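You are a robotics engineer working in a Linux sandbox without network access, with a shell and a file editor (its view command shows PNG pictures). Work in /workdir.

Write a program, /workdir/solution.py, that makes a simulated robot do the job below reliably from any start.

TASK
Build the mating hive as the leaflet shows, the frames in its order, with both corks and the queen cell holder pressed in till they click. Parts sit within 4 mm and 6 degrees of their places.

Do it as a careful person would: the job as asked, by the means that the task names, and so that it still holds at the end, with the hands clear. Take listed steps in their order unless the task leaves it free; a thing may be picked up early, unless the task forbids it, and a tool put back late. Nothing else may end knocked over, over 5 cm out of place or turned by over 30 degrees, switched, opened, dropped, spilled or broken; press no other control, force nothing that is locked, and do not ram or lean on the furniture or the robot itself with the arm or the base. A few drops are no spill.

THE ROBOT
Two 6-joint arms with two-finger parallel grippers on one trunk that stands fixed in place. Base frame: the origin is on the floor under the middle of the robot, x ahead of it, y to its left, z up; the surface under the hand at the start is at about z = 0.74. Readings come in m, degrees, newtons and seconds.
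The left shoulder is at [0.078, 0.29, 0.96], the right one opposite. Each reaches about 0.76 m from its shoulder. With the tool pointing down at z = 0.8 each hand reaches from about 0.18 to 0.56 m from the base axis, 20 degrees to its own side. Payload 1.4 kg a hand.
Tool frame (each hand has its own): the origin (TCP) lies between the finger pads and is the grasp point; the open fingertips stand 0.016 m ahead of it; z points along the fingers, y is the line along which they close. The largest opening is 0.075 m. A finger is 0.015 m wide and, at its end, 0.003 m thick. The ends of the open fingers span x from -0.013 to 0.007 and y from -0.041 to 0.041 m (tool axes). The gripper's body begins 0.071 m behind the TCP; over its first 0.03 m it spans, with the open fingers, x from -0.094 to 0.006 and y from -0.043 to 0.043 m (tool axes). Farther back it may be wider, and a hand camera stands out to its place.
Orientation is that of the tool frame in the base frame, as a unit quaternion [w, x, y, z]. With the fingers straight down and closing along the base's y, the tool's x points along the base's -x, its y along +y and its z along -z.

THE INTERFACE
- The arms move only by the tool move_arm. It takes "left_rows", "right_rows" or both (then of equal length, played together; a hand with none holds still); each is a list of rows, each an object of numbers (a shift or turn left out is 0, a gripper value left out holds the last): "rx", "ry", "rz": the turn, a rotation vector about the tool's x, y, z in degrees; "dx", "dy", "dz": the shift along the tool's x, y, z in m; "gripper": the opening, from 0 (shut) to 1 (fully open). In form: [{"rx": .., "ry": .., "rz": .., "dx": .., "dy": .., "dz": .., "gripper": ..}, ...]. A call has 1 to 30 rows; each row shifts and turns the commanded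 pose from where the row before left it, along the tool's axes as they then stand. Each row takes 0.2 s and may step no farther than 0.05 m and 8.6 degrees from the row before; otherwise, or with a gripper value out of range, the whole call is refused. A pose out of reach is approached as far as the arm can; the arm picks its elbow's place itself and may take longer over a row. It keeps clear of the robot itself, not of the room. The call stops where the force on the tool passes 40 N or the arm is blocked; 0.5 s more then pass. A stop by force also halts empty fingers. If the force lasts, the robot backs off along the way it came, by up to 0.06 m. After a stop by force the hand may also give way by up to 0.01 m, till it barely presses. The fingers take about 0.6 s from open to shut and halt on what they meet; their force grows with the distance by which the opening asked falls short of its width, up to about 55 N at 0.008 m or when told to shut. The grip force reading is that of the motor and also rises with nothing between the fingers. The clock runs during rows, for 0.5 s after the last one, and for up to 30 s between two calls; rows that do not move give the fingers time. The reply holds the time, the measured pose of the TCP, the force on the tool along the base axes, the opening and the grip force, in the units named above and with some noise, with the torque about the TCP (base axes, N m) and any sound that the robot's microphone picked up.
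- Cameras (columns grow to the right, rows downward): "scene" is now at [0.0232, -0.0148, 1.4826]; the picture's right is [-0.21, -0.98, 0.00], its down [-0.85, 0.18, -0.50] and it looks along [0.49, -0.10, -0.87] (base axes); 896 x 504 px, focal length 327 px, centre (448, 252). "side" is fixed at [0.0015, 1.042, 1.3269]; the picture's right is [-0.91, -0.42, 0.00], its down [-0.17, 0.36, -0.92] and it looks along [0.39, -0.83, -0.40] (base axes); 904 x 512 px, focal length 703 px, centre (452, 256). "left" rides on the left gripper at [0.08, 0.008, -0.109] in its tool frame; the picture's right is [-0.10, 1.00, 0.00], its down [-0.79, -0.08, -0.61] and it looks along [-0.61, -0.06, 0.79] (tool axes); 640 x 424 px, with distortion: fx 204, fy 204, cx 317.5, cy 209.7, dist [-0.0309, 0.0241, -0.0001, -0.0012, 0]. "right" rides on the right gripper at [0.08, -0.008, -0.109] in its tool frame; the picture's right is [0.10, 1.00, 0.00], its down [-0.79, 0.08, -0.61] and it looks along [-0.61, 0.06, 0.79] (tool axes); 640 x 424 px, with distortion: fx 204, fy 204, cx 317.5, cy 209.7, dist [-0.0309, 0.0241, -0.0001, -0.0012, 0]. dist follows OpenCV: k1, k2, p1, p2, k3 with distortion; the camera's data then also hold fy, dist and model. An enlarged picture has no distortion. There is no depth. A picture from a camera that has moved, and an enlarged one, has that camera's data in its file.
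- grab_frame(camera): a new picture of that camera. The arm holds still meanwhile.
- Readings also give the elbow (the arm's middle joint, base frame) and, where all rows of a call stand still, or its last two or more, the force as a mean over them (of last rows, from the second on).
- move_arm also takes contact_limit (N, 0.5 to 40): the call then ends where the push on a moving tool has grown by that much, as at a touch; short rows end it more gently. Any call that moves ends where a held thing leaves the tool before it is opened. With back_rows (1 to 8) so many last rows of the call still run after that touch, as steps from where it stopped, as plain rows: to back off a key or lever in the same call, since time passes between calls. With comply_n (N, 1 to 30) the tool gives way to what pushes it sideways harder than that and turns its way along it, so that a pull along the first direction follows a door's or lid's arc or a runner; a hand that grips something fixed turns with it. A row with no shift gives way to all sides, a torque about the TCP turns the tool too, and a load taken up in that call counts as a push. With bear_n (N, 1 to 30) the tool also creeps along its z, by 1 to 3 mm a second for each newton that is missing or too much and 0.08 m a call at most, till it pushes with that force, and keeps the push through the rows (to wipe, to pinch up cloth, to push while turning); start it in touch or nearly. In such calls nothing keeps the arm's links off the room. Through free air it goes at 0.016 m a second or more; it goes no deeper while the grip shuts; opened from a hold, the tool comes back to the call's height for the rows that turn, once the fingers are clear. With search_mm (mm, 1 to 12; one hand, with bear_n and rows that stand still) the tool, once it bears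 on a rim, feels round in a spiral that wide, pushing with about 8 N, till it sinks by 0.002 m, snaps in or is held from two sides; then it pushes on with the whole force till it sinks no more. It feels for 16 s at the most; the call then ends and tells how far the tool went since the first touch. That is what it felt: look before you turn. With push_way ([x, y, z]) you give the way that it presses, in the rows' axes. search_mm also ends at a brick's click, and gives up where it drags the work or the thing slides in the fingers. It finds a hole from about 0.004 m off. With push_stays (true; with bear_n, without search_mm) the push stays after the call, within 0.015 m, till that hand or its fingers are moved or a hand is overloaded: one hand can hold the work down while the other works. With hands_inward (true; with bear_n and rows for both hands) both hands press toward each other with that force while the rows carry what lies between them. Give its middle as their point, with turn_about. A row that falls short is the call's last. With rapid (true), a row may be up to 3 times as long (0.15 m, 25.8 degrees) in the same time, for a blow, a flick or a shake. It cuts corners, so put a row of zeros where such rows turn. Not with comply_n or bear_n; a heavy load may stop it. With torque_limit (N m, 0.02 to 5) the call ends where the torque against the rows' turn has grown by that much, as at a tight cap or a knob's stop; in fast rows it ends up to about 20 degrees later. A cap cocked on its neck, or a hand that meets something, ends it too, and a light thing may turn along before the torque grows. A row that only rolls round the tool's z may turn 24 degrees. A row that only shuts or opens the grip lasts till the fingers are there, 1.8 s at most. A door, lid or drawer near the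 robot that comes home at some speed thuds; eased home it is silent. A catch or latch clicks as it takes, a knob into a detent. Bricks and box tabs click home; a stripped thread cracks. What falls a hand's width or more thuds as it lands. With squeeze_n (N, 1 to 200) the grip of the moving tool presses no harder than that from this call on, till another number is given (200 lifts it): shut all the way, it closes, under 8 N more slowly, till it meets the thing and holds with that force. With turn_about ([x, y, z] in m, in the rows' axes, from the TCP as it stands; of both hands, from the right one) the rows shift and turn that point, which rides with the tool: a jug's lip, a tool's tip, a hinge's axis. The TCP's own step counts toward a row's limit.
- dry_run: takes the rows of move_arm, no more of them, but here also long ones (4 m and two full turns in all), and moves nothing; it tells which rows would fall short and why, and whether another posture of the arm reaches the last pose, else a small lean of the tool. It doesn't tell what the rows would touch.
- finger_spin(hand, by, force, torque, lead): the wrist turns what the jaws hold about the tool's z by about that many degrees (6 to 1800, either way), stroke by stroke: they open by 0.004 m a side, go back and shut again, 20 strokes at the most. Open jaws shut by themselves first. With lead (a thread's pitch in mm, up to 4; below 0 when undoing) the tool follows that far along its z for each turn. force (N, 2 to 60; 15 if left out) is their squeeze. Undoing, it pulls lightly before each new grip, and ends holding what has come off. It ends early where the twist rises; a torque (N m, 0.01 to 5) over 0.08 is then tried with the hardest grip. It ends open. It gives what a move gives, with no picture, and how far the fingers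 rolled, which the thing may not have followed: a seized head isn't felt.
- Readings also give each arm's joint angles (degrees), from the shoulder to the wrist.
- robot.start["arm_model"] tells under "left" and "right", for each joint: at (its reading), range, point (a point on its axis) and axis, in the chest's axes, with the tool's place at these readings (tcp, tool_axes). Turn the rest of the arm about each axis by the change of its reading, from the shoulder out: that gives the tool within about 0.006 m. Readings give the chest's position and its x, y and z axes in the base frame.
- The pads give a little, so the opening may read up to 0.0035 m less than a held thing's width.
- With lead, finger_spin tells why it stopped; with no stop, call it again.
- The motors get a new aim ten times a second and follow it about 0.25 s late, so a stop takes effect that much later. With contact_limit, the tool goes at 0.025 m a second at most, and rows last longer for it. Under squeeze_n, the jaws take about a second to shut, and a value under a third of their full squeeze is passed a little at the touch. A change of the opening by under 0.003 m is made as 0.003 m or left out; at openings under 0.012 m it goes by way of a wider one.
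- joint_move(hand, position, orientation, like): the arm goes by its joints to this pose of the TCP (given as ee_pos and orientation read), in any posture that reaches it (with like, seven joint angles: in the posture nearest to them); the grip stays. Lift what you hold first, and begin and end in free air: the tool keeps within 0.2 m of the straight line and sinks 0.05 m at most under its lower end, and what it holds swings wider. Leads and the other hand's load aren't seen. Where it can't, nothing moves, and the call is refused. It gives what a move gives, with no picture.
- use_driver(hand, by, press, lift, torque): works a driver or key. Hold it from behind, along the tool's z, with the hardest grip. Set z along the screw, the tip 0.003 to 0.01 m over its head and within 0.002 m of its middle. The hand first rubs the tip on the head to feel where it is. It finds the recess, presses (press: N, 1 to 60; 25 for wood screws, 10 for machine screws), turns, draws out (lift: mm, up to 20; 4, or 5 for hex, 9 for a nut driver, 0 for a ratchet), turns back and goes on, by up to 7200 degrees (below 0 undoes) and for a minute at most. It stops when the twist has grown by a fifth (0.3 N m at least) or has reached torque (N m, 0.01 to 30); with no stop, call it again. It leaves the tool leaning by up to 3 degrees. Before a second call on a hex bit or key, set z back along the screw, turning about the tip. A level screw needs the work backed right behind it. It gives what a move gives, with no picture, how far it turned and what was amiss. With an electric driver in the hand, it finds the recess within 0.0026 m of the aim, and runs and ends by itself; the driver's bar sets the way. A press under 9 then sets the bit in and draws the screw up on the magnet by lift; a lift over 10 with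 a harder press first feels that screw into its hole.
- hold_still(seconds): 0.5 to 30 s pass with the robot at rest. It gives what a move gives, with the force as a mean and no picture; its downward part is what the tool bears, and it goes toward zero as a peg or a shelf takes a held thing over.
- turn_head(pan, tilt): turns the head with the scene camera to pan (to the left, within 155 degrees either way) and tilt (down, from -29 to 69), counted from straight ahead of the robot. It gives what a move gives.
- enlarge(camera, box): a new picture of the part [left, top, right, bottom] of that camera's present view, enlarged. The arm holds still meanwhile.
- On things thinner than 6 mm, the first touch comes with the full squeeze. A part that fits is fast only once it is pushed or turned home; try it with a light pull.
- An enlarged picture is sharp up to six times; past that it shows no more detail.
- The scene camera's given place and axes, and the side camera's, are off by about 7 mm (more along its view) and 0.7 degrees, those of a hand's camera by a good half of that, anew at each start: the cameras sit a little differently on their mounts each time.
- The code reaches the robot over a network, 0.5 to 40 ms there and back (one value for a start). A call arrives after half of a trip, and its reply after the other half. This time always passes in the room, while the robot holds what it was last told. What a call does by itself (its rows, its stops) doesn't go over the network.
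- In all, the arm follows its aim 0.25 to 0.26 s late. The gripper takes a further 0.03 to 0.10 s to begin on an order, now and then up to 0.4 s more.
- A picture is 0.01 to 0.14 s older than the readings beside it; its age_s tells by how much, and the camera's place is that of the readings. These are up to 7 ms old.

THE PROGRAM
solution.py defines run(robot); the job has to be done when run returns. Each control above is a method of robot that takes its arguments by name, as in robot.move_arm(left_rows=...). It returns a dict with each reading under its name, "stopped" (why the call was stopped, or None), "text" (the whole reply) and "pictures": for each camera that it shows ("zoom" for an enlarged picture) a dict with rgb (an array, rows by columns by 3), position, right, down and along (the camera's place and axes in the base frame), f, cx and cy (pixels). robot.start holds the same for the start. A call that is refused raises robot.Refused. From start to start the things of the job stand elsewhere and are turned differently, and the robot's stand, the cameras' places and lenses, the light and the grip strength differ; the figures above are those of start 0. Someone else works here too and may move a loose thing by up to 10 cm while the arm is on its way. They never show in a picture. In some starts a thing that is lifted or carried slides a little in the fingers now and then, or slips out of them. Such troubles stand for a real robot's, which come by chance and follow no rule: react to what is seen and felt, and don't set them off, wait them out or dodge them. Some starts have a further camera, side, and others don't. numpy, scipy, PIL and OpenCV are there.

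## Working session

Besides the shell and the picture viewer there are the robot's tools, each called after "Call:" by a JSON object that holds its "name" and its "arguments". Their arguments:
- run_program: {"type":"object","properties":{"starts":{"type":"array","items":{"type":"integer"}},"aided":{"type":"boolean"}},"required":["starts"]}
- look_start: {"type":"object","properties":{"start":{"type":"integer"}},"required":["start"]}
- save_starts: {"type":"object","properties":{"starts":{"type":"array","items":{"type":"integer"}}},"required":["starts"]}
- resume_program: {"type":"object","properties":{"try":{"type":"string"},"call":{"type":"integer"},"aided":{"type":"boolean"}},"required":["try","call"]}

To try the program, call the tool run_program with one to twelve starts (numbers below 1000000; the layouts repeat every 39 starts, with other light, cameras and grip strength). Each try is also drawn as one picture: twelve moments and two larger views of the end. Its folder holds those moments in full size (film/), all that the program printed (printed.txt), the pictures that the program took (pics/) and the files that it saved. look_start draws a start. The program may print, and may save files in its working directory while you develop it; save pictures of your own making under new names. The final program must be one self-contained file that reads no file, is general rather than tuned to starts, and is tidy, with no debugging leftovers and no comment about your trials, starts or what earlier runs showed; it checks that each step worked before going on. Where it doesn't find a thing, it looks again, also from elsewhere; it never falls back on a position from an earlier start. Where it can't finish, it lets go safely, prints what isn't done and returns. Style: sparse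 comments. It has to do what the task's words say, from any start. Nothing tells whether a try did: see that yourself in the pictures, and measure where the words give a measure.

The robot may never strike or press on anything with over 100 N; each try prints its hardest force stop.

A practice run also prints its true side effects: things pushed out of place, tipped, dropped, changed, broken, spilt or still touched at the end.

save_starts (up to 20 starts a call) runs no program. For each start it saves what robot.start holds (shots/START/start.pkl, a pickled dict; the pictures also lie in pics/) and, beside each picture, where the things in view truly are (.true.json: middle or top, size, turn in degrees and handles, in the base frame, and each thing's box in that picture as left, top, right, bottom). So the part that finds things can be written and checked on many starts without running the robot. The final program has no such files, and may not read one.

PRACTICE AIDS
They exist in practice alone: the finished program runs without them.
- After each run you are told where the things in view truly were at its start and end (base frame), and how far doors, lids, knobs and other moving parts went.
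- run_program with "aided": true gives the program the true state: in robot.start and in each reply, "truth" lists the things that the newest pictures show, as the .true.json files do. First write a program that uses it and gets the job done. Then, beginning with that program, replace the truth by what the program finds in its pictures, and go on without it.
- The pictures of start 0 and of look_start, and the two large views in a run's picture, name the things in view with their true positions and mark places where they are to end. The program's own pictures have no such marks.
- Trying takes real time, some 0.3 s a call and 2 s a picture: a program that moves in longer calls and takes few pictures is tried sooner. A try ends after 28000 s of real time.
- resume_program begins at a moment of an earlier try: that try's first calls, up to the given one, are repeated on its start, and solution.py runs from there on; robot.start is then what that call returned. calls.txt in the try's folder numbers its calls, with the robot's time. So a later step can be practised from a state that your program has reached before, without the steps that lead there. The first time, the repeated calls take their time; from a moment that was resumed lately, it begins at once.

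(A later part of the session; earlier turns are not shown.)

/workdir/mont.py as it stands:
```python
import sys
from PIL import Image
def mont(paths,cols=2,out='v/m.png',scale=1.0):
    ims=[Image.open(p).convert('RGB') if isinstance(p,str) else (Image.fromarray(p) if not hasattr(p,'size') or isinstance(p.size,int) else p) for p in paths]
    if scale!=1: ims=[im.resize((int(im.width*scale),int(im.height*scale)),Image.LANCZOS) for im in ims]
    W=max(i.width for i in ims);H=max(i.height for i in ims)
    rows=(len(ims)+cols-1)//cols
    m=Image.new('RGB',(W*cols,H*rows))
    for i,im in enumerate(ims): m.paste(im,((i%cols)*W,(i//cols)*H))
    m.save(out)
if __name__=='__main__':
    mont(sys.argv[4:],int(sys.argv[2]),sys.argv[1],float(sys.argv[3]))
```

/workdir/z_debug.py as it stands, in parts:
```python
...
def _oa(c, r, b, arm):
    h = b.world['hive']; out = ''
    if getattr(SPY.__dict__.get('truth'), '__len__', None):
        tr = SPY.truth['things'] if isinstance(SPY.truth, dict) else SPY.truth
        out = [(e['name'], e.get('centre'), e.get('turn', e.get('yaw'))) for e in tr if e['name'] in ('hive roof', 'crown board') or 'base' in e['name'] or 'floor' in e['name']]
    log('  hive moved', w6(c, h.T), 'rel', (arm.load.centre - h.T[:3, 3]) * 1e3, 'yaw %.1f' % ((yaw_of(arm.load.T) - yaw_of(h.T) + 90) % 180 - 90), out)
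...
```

Call:
{"name": "run_program", "arguments": {"starts": [21,22,23,24,25,27,29,30], "aided": true}}

```text
start 21: the program ran to its end; ended at 160 s after 67 calls; force stops 0; side effects: none; picture: runs/020_start21/film.png
truly, at the start (base frame, m): side wall middle [0.481, -0.004, 0.794], turned -86.0 degrees; side wall middle [0.529, -0.001, 0.794], turned -86.0 degrees; entrance wall middle [0.431, -0.07, 0.794], turned -86.0 degrees; entrance slide middle [0.318, -0.454, 0.744], turned -13.0 degrees; vent wall middle [0.423, 0.054, 0.794], turned -86.0 degrees; vent slide middle [0.226, -0.25, 0.747], turned -138.0 degrees; frame feeder middle [0.298, 0.009, 0.792], turned -93.0 degrees; honey frame middle [0.305, 0.117, 0.792], turned -93.0 degrees; dark comb frame middle [0.294, -0.063, 0.792], turned -93.0 degrees; dark comb frame middle [0.309, 0.189, 0.792], turned -93.0 degrees; dark comb frame middle [0.3, 0.045, 0.792], turned -93.0 degrees; honey frame middle [0.296, -0.027, 0.792], turned -93.0 degrees; wax sheet frame middle [0.307, 0.153, 0.792], turned -93.0 degrees; dummy board middle [0.302, 0.081, 0.792], turned -93.0 degrees; crown board middle [0.293, -0.677, 0.753], turned -80.0 degrees; hive roof middle [0.578, -0.686, 0.776], turned -5.0 degrees
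truly, at the end (base frame, m): side wall middle [0.481, -0.004, 0.794], turned -86.0 degrees; side wall middle [0.529, -0.001, 0.794], turned -86.0 degrees; entrance wall middle [0.431, -0.07, 0.794], turned -86.0 degrees; entrance slide middle [0.318, -0.454, 0.744], turned -13.0 degrees; vent wall middle [0.423, 0.054, 0.794], turned -86.0 degrees; vent slide middle [0.226, -0.25, 0.747], turned -138.0 degrees; frame feeder middle [0.298, 0.009, 0.792], turned -93.0 degrees; honey frame middle [0.305, 0.117, 0.792], turned -93.0 degrees; dark comb frame middle [0.294, -0.063, 0.792], turned -93.0 degrees; dark comb frame middle [0.309, 0.189, 0.792], turned -93.0 degrees; dark comb frame middle [0.3, 0.045, 0.792], turned -93.0 degrees; honey frame middle [0.296, -0.027, 0.792], turned -93.0 degrees; wax sheet frame middle [0.307, 0.153, 0.792], turned -93.0 degrees; dummy board middle [0.302, 0.081, 0.792], turned -93.0 degrees; crown board middle [0.293, -0.677, 0.753], turned -80.0 degrees; hive roof middle [0.435, -0.29, 0.899], turned 90.0 degrees

start 22: the program ran to its end; ended at 175 s after 68 calls; force stops 0; side effects: none; picture: runs/020_start22/film.png
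truly, at the start (base frame, m): side wall middle [0.471, 0.085, 0.794], turned -89.0 degrees; side wall middle [0.519, 0.086, 0.794], turned -89.0 degrees; entrance wall middle [0.419, 0.023, 0.794], turned -89.0 degrees; entrance slide middle [0.233, -0.208, 0.744], turned -115.0 degrees; vent wall middle [0.417, 0.147, 0.794], turned -89.0 degrees; vent slide middle [0.226, -0.289, 0.744], turned 173.0 degrees; frame feeder middle [0.299, 0.034, 0.792], turned -85.0 degrees; honey frame middle [0.291, 0.141, 0.792], turned -85.0 degrees; dark comb frame middle [0.305, -0.038, 0.792], turned -85.0 degrees; dark comb frame middle [0.285, 0.213, 0.792], turned -85.0 degrees; dark comb frame middle [0.296, 0.07, 0.792], turned -85.0 degrees; honey frame middle [0.302, -0.002, 0.792], turned -85.0 degrees; wax sheet frame middle [0.288, 0.177, 0.792], turned -85.0 degrees; dummy board middle [0.293, 0.106, 0.792], turned -85.0 degrees; crown board middle [0.276, -0.562, 0.753], turned -89.0 degrees; hive roof middle [0.505, -0.622, 0.776], turned -98.0 degrees
truly, at the end (base frame, m): side wall middle [0.471, 0.085, 0.794], turned -89.0 degrees; side wall middle [0.519, 0.086, 0.794], turned -89.0 degrees; entrance wall middle [0.419, 0.023, 0.794], turned -89.0 degrees; entrance slide middle [0.233, -0.208, 0.744], turned -115.0 degrees; vent wall middle [0.417, 0.147, 0.794], turned -89.0 degrees; vent slide middle [0.226, -0.289, 0.744], turned 173.0 degrees; frame feeder middle [0.299, 0.034, 0.792], turned -85.0 degrees; honey frame middle [0.291, 0.141, 0.792], turned -85.0 degrees; dark comb frame middle [0.305, -0.038, 0.792], turned -85.0 degrees; dark comb frame middle [0.285, 0.213, 0.792], turned -85.0 degrees; dark comb frame middle [0.296, 0.07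, 0.792], turned -85.0 degrees; honey frame middle [0.302, -0.002, 0.792], turned -85.0 degrees; wax sheet frame middle [0.288, 0.177, 0.792], turned -85.0 degrees; dummy board middle [0.293, 0.106, 0.792], turned -85.0 degrees; crown board middle [0.276, -0.562, 0.753], turned -89.0 degrees; hive roof middle [0.44, -0.239, 0.894], turned 90.0 degrees

start 23: the program ran to its end; ended at 217 s after 87 calls; force stops 0; side effects: none; picture: runs/020_start23/film.png
truly, at the start (base frame, m): side wall middle [0.52, 0.258, 0.794], turned -92.0 degrees; side wall middle [0.568, 0.256, 0.794], turned -92.0 degrees; entrance wall middle [0.465, 0.198, 0.794], turned -92.0 degrees; entrance slide middle [0.224, -0.186, 0.744], turned 14.0 degrees; vent wall middle [0.469, 0.322, 0.794], turned -92.0 degrees; vent slide middle [0.392, -0.142, 0.751], turned 0.0 degrees; frame feeder middle [0.352, 0.165, 0.792], turned -91.0 degrees; honey frame middle [0.355, 0.273, 0.792], turned -91.0 degrees; dark comb frame middle [0.351, 0.093, 0.792], turned -91.0 degrees; dark comb frame middle [0.356, 0.345, 0.792], turned -91.0 degrees; dark comb frame middle [0.353, 0.201, 0.792], turned -91.0 degrees; honey frame middle [0.351, 0.129, 0.792], turned -91.0 degrees; wax sheet frame middle [0.355, 0.309, 0.792], turned -91.0 degrees; dummy board middle [0.354, 0.237, 0.792], turned -91.0 degrees; crown board middle [0.314, -0.382, 0.753], turned -86.0 degrees; hive roof middle [0.644, -0.452, 0.776], turned -88.0 degrees
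truly, at the end (base frame, m): side wall middle [0.52, 0.258, 0.794], turned -92.0 degrees; side wall middle [0.568, 0.256, 0.794], turned -92.0 degrees; entrance wall middle [0.465, 0.198, 0.794], turned -92.0 degrees; entrance slide middle [0.224, -0.186, 0.744], turned 14.0 degrees; vent wall middle [0.469, 0.322, 0.794], turned -92.0 degrees; vent slide middle [0.392, -0.142, 0.751], turned 0.0 degrees; frame feeder middle [0.352, 0.165, 0.792], turned -91.0 degrees; honey frame middle [0.355, 0.273, 0.792], turned -91.0 degrees; dark comb frame middle [0.351, 0.093, 0.792], turned -91.0 degrees; dark comb frame middle [0.356, 0.345, 0.792], turned -91.0 degrees; dark comb frame middle [0.353, 0.201, 0.792], turned -91.0 degrees; honey frame middle [0.351, 0.129, 0.792], turned -91.0 degrees; wax sheet frame middle [0.355, 0.309, 0.792], turned -91.0 degrees; dummy board middle [0.354, 0.237, 0.792], turned -91.0 degrees; crown board middle [0.314, -0.382, 0.753], turned -86.0 degrees; hive roof middle [0.491, -0.089, 0.894], turned 90.0 degrees

start 24: the program ran to its end; ended at 159 s after 65 calls; force stops 0; side effects: none; picture: runs/020_start24/film.png
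truly, at the start (base frame, m): side wall middle [0.501, 0.112, 0.794], turned -83.0 degrees; side wall middle [0.549, 0.118, 0.794], turned -83.0 degrees; entrance wall middle [0.456, 0.044, 0.794], turned -83.0 degrees; entrance slide middle [0.593, -0.301, 0.744], turned -27.0 degrees; vent wall middle [0.441, 0.167, 0.794], turned -83.0 degrees; vent slide middle [0.321, -0.379, 0.744], turned 42.0 degrees; frame feeder middle [0.313, 0.306, 0.78], turned 95.0 degrees; honey frame middle [0.258, 0.171, 0.792], turned -85.0 degrees; dark comb frame middle [0.272, -0.008, 0.792], turned -85.0 degrees; dark comb frame middle [0.252, 0.243, 0.792], turned -85.0 degrees; dark comb frame middle [0.264, 0.099, 0.792], turned -85.0 degrees; honey frame middle [0.269, 0.028, 0.792], turned -85.0 degrees; wax sheet frame middle [0.255, 0.207, 0.792], turned -85.0 degrees; dummy board middle [0.261, 0.135, 0.792], turned -85.0 degrees; crown board middle [0.275, -0.602, 0.753], turned 81.0 degrees; hive roof middle [0.55, -0.542, 0.776], turned -173.0 degrees
truly, at the end (base frame, m): side wall middle [0.501, 0.112, 0.794], turned -83.0 degrees; side wall middle [0.549, 0.118, 0.794], turned -83.0 degrees; entrance wall middle [0.456, 0.044, 0.794], turned -83.0 degrees; entrance slide middle [0.593, -0.301, 0.744], turned -27.0 degrees; vent wall middle [0.441, 0.167, 0.794], turned -83.0 degrees; vent slide middle [0.321, -0.379, 0.744], turned 42.0 degrees; frame feeder middle [0.313, 0.306, 0.78], turned 95.0 degrees; honey frame middle [0.258, 0.171, 0.792], turned -85.0 degrees; dark comb frame middle [0.272, -0.008, 0.792], turned -85.0 degrees; dark comb frame middle [0.252, 0.243, 0.792], turned -85.0 degrees; dark comb frame middle [0.264, 0.099, 0.792],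 turned -85.0 degrees; honey frame middle [0.269, 0.028, 0.792], turned -85.0 degrees; wax sheet frame middle [0.255, 0.207, 0.792], turned -85.0 degrees; dummy board middle [0.261, 0.135, 0.792], turned -85.0 degrees; crown board middle [0.275, -0.602, 0.753], turned 81.0 degrees; hive roof middle [0.439, -0.19, 0.894], turned -90.0 degrees

start 25: the program ran to its end; ended at 176 s after 64 calls; force stops 0; side effects: none; picture: runs/020_start25/film.png
truly, at the start (base frame, m): side wall middle [0.56, 0.095, 0.794], turned -95.0 degrees; side wall middle [0.608, 0.091, 0.794], turned -95.0 degrees; entrance wall middle [0.501, 0.039, 0.794], turned -95.0 degrees; entrance slide middle [0.326, -0.274, 0.747], turned 108.0 degrees; vent wall middle [0.513, 0.162, 0.794], turned -95.0 degrees; vent slide middle [0.368, -0.374, 0.744], turned 10.0 degrees; frame feeder middle [0.317, 0.058, 0.792], turned -96.0 degrees; honey frame middle [0.329, 0.166, 0.792], turned -96.0 degrees; dark comb frame middle [0.31, -0.013, 0.792], turned -96.0 degrees; dark comb frame middle [0.336, 0.237, 0.792], turned -96.0 degrees; dark comb frame middle [0.321, 0.094, 0.792], turned -96.0 degrees; honey frame middle [0.314, 0.022, 0.792], turned -96.0 degrees; wax sheet frame middle [0.333, 0.201, 0.792], turned -96.0 degrees; dummy board middle [0.325, 0.13, 0.792], turned -96.0 degrees; crown board middle [0.337, -0.6, 0.753], turned -90.0 degrees; hive roof middle [0.5, -0.661, 0.776], turned -91.0 degrees
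truly, at the end (base frame, m): side wall middle [0.56, 0.095, 0.794], turned -95.0 degrees; side wall middle [0.608, 0.091, 0.794], turned -95.0 degrees; entrance wall middle [0.501, 0.039, 0.794], turned -95.0 degrees; entrance slide middle [0.326, -0.274, 0.747], turned 108.0 degrees; vent wall middle [0.513, 0.162, 0.794], turned -95.0 degrees; vent slide middle [0.368, -0.374, 0.744], turned 10.0 degrees; frame feeder middle [0.317, 0.058, 0.792], turned -96.0 degrees; honey frame middle [0.329, 0.166, 0.792], turned -96.0 degrees; dark comb frame middle [0.31, -0.013, 0.792], turned -96.0 degrees; dark comb frame middle [0.336, 0.237, 0.792], turned -96.0 degrees; dark comb frame middle [0.321, 0.094, 0.792], turned -96.0 degrees; honey frame middle [0.314, 0.022, 0.792], turned -96.0 degrees; wax sheet frame middle [0.333, 0.201, 0.792], turned -96.0 degrees; dummy board middle [0.325, 0.13, 0.792], turned -96.0 degrees; crown board middle [0.337, -0.6, 0.753], turned -90.0 degrees; hive roof middle [0.493, -0.169, 0.862], turned 91.0 degrees

start 27: the program ran to its end; ended at 157 s after 64 calls; force stops 0; side effects: none; picture: runs/020_start27/film.png
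truly, at the start (base frame, m): side wall middle [0.554, 0.17, 0.794], turned -87.0 degrees; side wall middle [0.602, 0.173, 0.794], turned -87.0 degrees; entrance wall middle [0.504, 0.105, 0.794], turned -87.0 degrees; entrance slide middle [0.344, -0.136, 0.749], turned 79.0 degrees; vent wall middle [0.497, 0.229, 0.794], turned -87.0 degrees; vent slide middle [0.254, -0.15, 0.744], turned 101.0 degrees; frame feeder middle [0.317, 0.1, 0.792], turned -92.0 degrees; honey frame middle [0.32, 0.208, 0.792], turned -92.0 degrees; dark comb frame middle [0.316, 0.028, 0.792], turned -92.0 degrees; dark comb frame middle [0.322, 0.28, 0.792], turned -92.0 degrees; dark comb frame middle [0.318, 0.136, 0.792], turned -92.0 degrees; honey frame middle [0.316, 0.064, 0.792], turned -92.0 degrees; wax sheet frame middle [0.321, 0.244, 0.792], turned -92.0 degrees; dummy board middle [0.319, 0.172, 0.792], turned -92.0 degrees; crown board middle [0.319, -0.477, 0.753], turned -85.0 degrees; hive roof middle [0.528, -0.508, 0.776], turned -95.0 degrees
truly, at the end (base frame, m): side wall middle [0.554, 0.17, 0.794], turned -87.0 degrees; side wall middle [0.602, 0.173, 0.794], turned -87.0 degrees; entrance wall middle [0.504, 0.105, 0.794], turned -87.0 degrees; entrance slide middle [0.344, -0.136, 0.749], turned 79.0 degrees; vent wall middle [0.497, 0.229, 0.794], turned -87.0 degrees; vent slide middle [0.254, -0.15, 0.744], turned 101.0 degrees; frame feeder middle [0.317, 0.1, 0.792], turned -92.0 degrees; honey frame middle [0.32, 0.208, 0.792], turned -92.0 degrees; dark comb frame middle [0.316, 0.028, 0.792], turned -92.0 degrees; dark comb frame middle [0.322, 0.28, 0.792], turned -92.0 degrees; dark comb frame middle [0.318, 0.136, 0.792], turned -92.0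 degrees; honey frame middle [0.316, 0.064, 0.792], turned -92.0 degrees; wax sheet frame middle [0.321, 0.244, 0.792], turned -92.0 degrees; dummy board middle [0.319, 0.172, 0.792], turned -92.0 degrees; crown board middle [0.319, -0.477, 0.753], turned -85.0 degrees; hive roof middle [0.492, -0.14, 0.894], turned 90.0 degrees

start 29: the program ran to its end; ended at 516 s after 242 calls; force stops 0; side effects: none; picture: runs/020_start29/film.png
truly, at the start (base frame, m): side wall middle [0.606, 0.26, 0.794], turned -95.0 degrees; side wall middle [0.654, 0.256, 0.794], turned -95.0 degrees; entrance wall middle [0.547, 0.203, 0.794], turned -95.0 degrees; entrance slide middle [0.306, -0.149, 0.744], turned -3.0 degrees; vent wall middle [0.558, 0.326, 0.794], turned -95.0 degrees; vent slide middle [0.295, -0.232, 0.744], turned 10.0 degrees; frame feeder middle [0.366, 0.185, 0.792], turned -88.0 degrees; honey frame middle [0.362, 0.293, 0.792], turned -88.0 degrees; dark comb frame middle [0.368, 0.113, 0.792], turned -88.0 degrees; dark comb frame middle [0.36, 0.365, 0.792], turned -88.0 degrees; dark comb frame middle [0.364, 0.221, 0.792], turned -88.0 degrees; honey frame middle [0.367, 0.149, 0.792], turned -88.0 degrees; wax sheet frame middle [0.361, 0.329, 0.792], turned -88.0 degrees; dummy board middle [0.363, 0.257, 0.792], turned -88.0 degrees; crown board middle [0.36, -0.427, 0.753], turned -93.0 degrees; hive roof middle [0.676, -0.441, 0.776], turned 163.0 degrees
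truly, at the end (base frame, m): side wall middle [0.606, 0.26, 0.794], turned -95.0 degrees; side wall middle [0.654, 0.256, 0.794], turned -95.0 degrees; entrance wall middle [0.547, 0.203, 0.794], turned -95.0 degrees; entrance slide middle [0.306, -0.149, 0.744], turned -3.0 degrees; vent wall middle [0.558, 0.326, 0.794], turned -95.0 degrees; vent slide middle [0.295, -0.232, 0.744], turned 10.0 degrees; frame feeder middle [0.366, 0.185, 0.792], turned -88.0 degrees; honey frame middle [0.362, 0.293, 0.792], turned -88.0 degrees; dark comb frame middle [0.368, 0.113, 0.792], turned -88.0 degrees; dark comb frame middle [0.36, 0.365, 0.792], turned -88.0 degrees; dark comb frame middle [0.364, 0.221, 0.792], turned -88.0 degrees; honey frame middle [0.367, 0.149, 0.792], turned -88.0 degrees; wax sheet frame middle [0.361, 0.329, 0.792], turned -88.0 degrees; dummy board middle [0.363, 0.257, 0.792], turned -88.0 degrees; crown board middle [0.36, -0.427, 0.753], turned -93.0 degrees; hive roof middle [0.48, -0.048, 0.84], turned -92.0 degrees
FAILED TimeoutError()

start 30: the program ran to its end; ended at 180 s after 66 calls; force stops 0; side effects: none; picture: runs/020_start30/film.png
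truly, at the start (base frame, m): side wall middle [0.586, 0.108, 0.794], turned -80.0 degrees; side wall middle [0.634, 0.116, 0.794], turned -80.0 degrees; entrance wall middle [0.544, 0.038, 0.794], turned -80.0 degrees; entrance slide middle [0.333, -0.325, 0.747], turned -72.0 degrees; vent wall middle [0.523, 0.16, 0.794], turned -80.0 degrees; vent slide middle [0.417, -0.161, 0.748], turned 38.0 degrees; frame feeder middle [0.309, -0.18, 0.78], turned -167.0 degrees; honey frame middle [0.385, 0.215, 0.792], turned -95.0 degrees; dark comb frame middle [0.371, 0.036, 0.792], turned -95.0 degrees; dark comb frame middle [0.391, 0.287, 0.792], turned -95.0 degrees; dark comb frame middle [0.379, 0.144, 0.792], turned -95.0 degrees; honey frame middle [0.374, 0.072, 0.792], turned -95.0 degrees; wax sheet frame middle [0.388, 0.251, 0.792], turned -95.0 degrees; dummy board middle [0.382, 0.18, 0.792], turned -95.0 degrees; crown board middle [0.389, -0.52, 0.753], turned -98.0 degrees; hive roof middle [0.593, -0.563, 0.776], turned -96.0 degrees
truly, at the end (base frame, m): side wall middle [0.586, 0.108, 0.794], turned -80.0 degrees; side wall middle [0.634, 0.116, 0.794], turned -80.0 degrees; entrance wall middle [0.544, 0.038, 0.794], turned -80.0 degrees; entrance slide middle [0.333, -0.325, 0.747], turned -72.0 degrees; vent wall middle [0.523, 0.16, 0.794], turned -80.0 degrees; vent slide middle [0.417, -0.161, 0.748], turned 38.0 degrees; frame feeder middle [0.309, -0.18, 0.78], turned -167.0 degrees; honey frame middle [0.385, 0.215, 0.792], turned -95.0 degrees; dark comb frame middle [0.371, 0.036, 0.792], turned -95.0 degrees; dark comb frame middle [0.391, 0.287, 0.792], turned -95.0 degrees; dark comb frame middle [0.379, 0.144, 0.792],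 turned -95.0 degrees; honey frame middle [0.374, 0.072, 0.792], turned -95.0 degrees; wax sheet frame middle [0.388, 0.251, 0.792], turned -95.0 degrees; dummy board middle [0.382, 0.18, 0.792], turned -95.0 degrees; crown board middle [0.389, -0.52, 0.753], turned -98.0 degrees; hive roof middle [0.541, -0.189, 0.894], turned 90.0 degrees
```

```bash
cd /workdir; for s in 21 22 23 24 25 27 29 30; do echo == $s; grep -E "OVERSEE|hive moved|SNAG" runs/020_start$s/log.txt | head -7 | sed -E "s/array//g; s/ +/ /g; s/\[ /[/g; s/-0\. /0 /g; s/\. / /g; s/\('crown board'[^)]*\),? ?//; s/'hive roof', //" | cut -c1-150; done; python3 mont.py /tmp/m.jpg 2 0.85 $(for s in 21 25 27 29; do ls runs/020_start$s/o0*.jpg | sed -n 2p; done)
```

```text
== 21
 53 OVERSEE load 0.77/420 kin 0.67/193 [([-0.5, 0 , 0 , 0 , 0 , 0.1]), ([-0.9, -2.4, -0.7, 0.2, -0.1, -0.2])]
 53 hive moved [-0.1 1.6 0 0 0 0.2] rel [-6.9 0.6 196.5] yaw 0.6 [([0.432, -0.29, 0.936], 91.0)]
 57 OVERSEE load 0.74/422 kin 0.68/169 [([-0.6, -1.6, 0 , 0 , 0 , -0.2]), ([-0.7, -3.2, -0.7, 0.2, 0 , -0.3])]
 57 hive moved [0.1 1.1 0 0 0 0.1] rel [-5 -0.6 173.7] yaw 0.0 [([0.434, -0.291, 0.913], 90.0)]
 60 OVERSEE load 0.73/423 kin 0.62/158 [([-0.8, -2.7, 0 , 0 , 0 , -0.4]), ([-0.8, -3.6, -0.4, 0.1, -0.1, -0.1])]
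 60 hive moved [-0.1 0.4 0 0 0 -0.3] rel [-3.6 0.4 160.8] yaw 0.2 [([0.436, -0.29, 0.901], 90.0)]
== 22
 51 OVERSEE load 0.75/439 kin 0.66/211 [([0.1, -0.3, 0 , 0 , 0 , -0.1]), ([-1.3, -0.4, 0.9, -0.1, 0 , 0.1])]
 51 hive moved [1.3 0.5 0 0 0 -0.2] rel [-3.4 -0.4 203.6] yaw 0.2 [([0.438, -0.24, 0.944], 90.0)]
 55 OVERSEE load 0.81/432 kin 0.71/170 [([-1 , -0.7, 0 , 0 , 0 , 0.2]), ([-0.6, 0 , 0.8, -0.1, -0.1, 0.1])]
 55 hive moved [-0.9 -0.3 0 0 0 0.1] rel [1.4 -0.1 168.3] yaw -0.3 [([0.442, -0.24, 0.909], 90.0)]
 58 OVERSEE load 0.80/434 kin 0.71/165 [([-0.2, -0.5, 0 , 0 , 0 , 0.1]), ([-1 , 0.5, 0.6, -0.1, -0.2, 0.1])]
 58 hive moved [0.3 -0.5 0 0 0 0 ] rel [0.9 0.6 168.8] yaw 0.0 [([0.442, -0.239, 0.909], 90.0)]
 61 OVERSEE load 0.79/434 kin 0.63/152 [([-0.8, 0.1, 0 , 0 , 0 , 0 ]), ([-0.5, 1 , 0.4, -0.1, -0.2, 0.1])]
== 23
 73 OVERSEE load 0.80/391 kin 0.86/184 [([0.5, -1 , 0 , 0 , 0 , 0.3]), ([-0.4, -0.2, 0.2, -0.1, 0.1, 0 ])]
 73 hive moved [1.1 -0.5 0 0 0 0.3] rel [0.8 -0.8 203.9] yaw 0.4 [([0.491, -0.091, 0.944], 90.0)]
 77 OVERSEE load 0.80/390 kin 0.83/149 [([-0.6, -0.5, 0 , 0 , 0 , 0 ]), ([-0.4, 0 , -0.1, -0.1, 0.1, 0.1])]
 77 hive moved [0.1 -0.3 0 0 0 -0.1] rel [0.2 -0.7 168.3] yaw -0.3 [([0.491, -0.091, 0.908], 90.0)]
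 80 OVERSEE load 0.78/388 kin 0.78/137 [([-0.6, -0.2, 0 , 0 , 0 , 0 ]), ([-0.2, -0.2, -0.4, -0.1, 0.1, 0.1])]
 80 hive moved [-0.1 0.2 0 0 0 -0.1] rel [0.2 1.6 154.6] yaw 0.2 [([0.491, -0.088, 0.894], 90.0)]
== 24
 51 OVERSEE load 0.81/433 kin 0.64/184 [([-0.4, -0.7, 0 , 0 , 0 , 0 ]), ([-2.3, 1.3, 0.1, -0.1, -0.2, 0 ])]
 51 hive moved [1.2 -1.8 0 0 0 0 ] rel [-1.3 -0.2 203.9] yaw 0.1 [([0.439, -0.19, 0.943], -90.0)]
 55 OVERSEE load 0.82/426 kin 0.67/144 [([-1.4, 1 , 0 , 0 , 0 , 0 ]), ([-2.1, 0.9, 0.4, -0.1, -0.2, -0.1])]
 55 hive moved [0 0.4 0 0 0 0.1] rel [1.5 -0.3 169.4] yaw 0.1 [([0.442, -0.19, 0.909], -90.0)]
 58 OVERSEE load 0.80/426 kin 0.56/125 [([-1.5, 0.8, 0 , 0 , 0 , -0.1]), ([-2 , 0.3, 0.2, -0.1, -0.2, -0.3])]
 58 hive moved [-0.1 0.7 0 0 0 0.2] rel [-1 0.4 154.5] yaw -0.1 [([0.439, -0.19, 0.894], -90.0)]
== 25
 50 OVERSEE load 0.37/416 kin 0.55/200 [([-0.3, 0.3, 0 , 0 , 0 , 0.1]), ([1.1, 0.1, 0.2, 0 , -0.1, 0.3])]
 50 hive moved [0 0 0 0 0 0.] rel [-8.3 0.5 201.9] yaw 0.1 [([0.483, -0.147, 0.942], 90.0)]
 54 OVERSEE load 0.41/421 kin 0.55/169 [([-0.4, 0.4, 0 , 0 , 0 , 0.2]), ([0.2, -0.5, 0.1, 0 , -0.1, 0.6])]
 54 hive moved [0 0 0 0 0 0.] rel [-3.8 0.6 174.5] yaw -0.2 [([0.487, -0.147, 0.915], 90.0)]
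 57 OVERSEE load 0.44/416 kin 0.52/150 [([-0.4, 0.5, 0 , 0 , 0 , 0.2]), ([-0.6, -0.3, 0.2, 0 , -0.1, 0.7])]
 57 hive moved [0 0 0 0 0 0.] rel [-3.1 1.4 160.5] yaw -0.1 [([0.486, -0.147, 0.9], 90.0)]
== 27
 50 OVERSEE load 0.81/392 kin 0.83/157 [([0.1, 0 , 0 , 0 , 0 , 0.3]), ([-1.8, -0.3, 0.2, -0.1, -0.1, 0.1])]
 50 hive moved [1.5 0.5 0 0 0 0.2] rel [-0.6 -0.4 200.8] yaw -0.1 [([0.49, -0.14, 0.94], 90.0)]
 54 OVERSEE load 0.82/389 kin 0.79/131 [([-1.5, -0.5, 0 , 0 , 0 , 0.1]), ([-2.7, -0.3, -0.3, -0.1, 0.1, 0.2])]
 54 hive moved [1.4 0.1 0 0 0 -0.2] rel [-0.6 -0.1 167.4] yaw 0.1 [([0.491, -0.14, 0.906], 90.0)]
 57 OVERSEE load 0.81/387 kin 0.76/125 [([-2.4, -0.6, 0 , 0 , 0 , 0.2]), ([-1.8, 0 , 0.2, -0.1, -0.1, 0.2])]
 57 hive moved [-0.7 -0.4 0 0 0 0 ] rel [0.9 0.3 154.3] yaw 0.2 [([0.492, -0.14, 0.894], 90.0)]
== 29
 49 OVERSEE load 0.02/421 kin 0.65/171 [([-0.4, -0.1, 0 , 0 , 0 , 0.2]), ([-1.3, -0.5, 0 , 0 , 0 , -0.1])]
 49 hive moved [0 0 0 0 0 0.] rel [-7.4 2 206.1] yaw 0.3 [([0.521, -0.063, 0.939], -88.0)]
 53 OVERSEE load 0.04/411 kin 0.58/149 [([-0.5, 0 , 0 , 0 , 0 , 0.1]), ([2.2, 0 , 0.1, 0 , 0 , 0.3])]
 53 hive moved [0 0 0 0 0 0.] rel [0.1 -1.3 172 ] yaw -0.1 [([0.522, -0.067, 0.905], -88.0)]
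 56 OVERSEE load 0.04/412 kin 0.56/146 [([-0.6, 0 , 0 , 0 , 0 , 0.1]), ([1.9, -0.1, 0.1, 0 , 0 , 0 ])]
 56 hive moved [0 0 0 0 0 0.] rel [-2.7 -1 171.4] yaw -0.0 [([0.519, -0.067, 0.904], -88.0)]
 59 OVERSEE load 0.03/410 kin 0.55/145 [([-0.5, 0.2, 0 , 0 , 0 , 0.1]), ([2.8, 0.1, 0.1, 0 , 0 , 0.5])]
== 30
 52 OVERSEE load 0.79/391 kin 0.68/170 [([0.9, -0.2, 0 , 0 , 0 , 0.4]), ([-0.1, 0.1, -1.4, 0 , 0.1, 0.1])]
 52 hive moved [1.2 -0.5 0 0 0 0.4] rel [-4.4 2 194.1] yaw 0.3 [([0.536, -0.188, 0.933], 90.0)]
 56 OVERSEE load 0.80/390 kin 0.64/142 [([-0.7, 0.3, 0 , 0 , 0 , 0.1]), ([-0.1, -0.1, -1.4, 0.1, 0.1, 0 ])]
 56 hive moved [-0.2 0.2 0 0 0 0.1] rel [-3 -0.4 170.5] yaw -0.1 [([0.537, -0.19, 0.909], 90.0)]
 59 OVERSEE load 0.81/390 kin 0.73/140 [([0.3, 0.1, 0 , 0 , 0 , 0 ]), ([0.2, -0.1, -1 , 0 , 0.2, 0 ])]
 59 hive moved [0.5 0.2 0 0 0 -0.1] rel [-0.4 -0.2 159.2] yaw -0.0 [([0.54, -0.19, 0.898], 90.0)]
```

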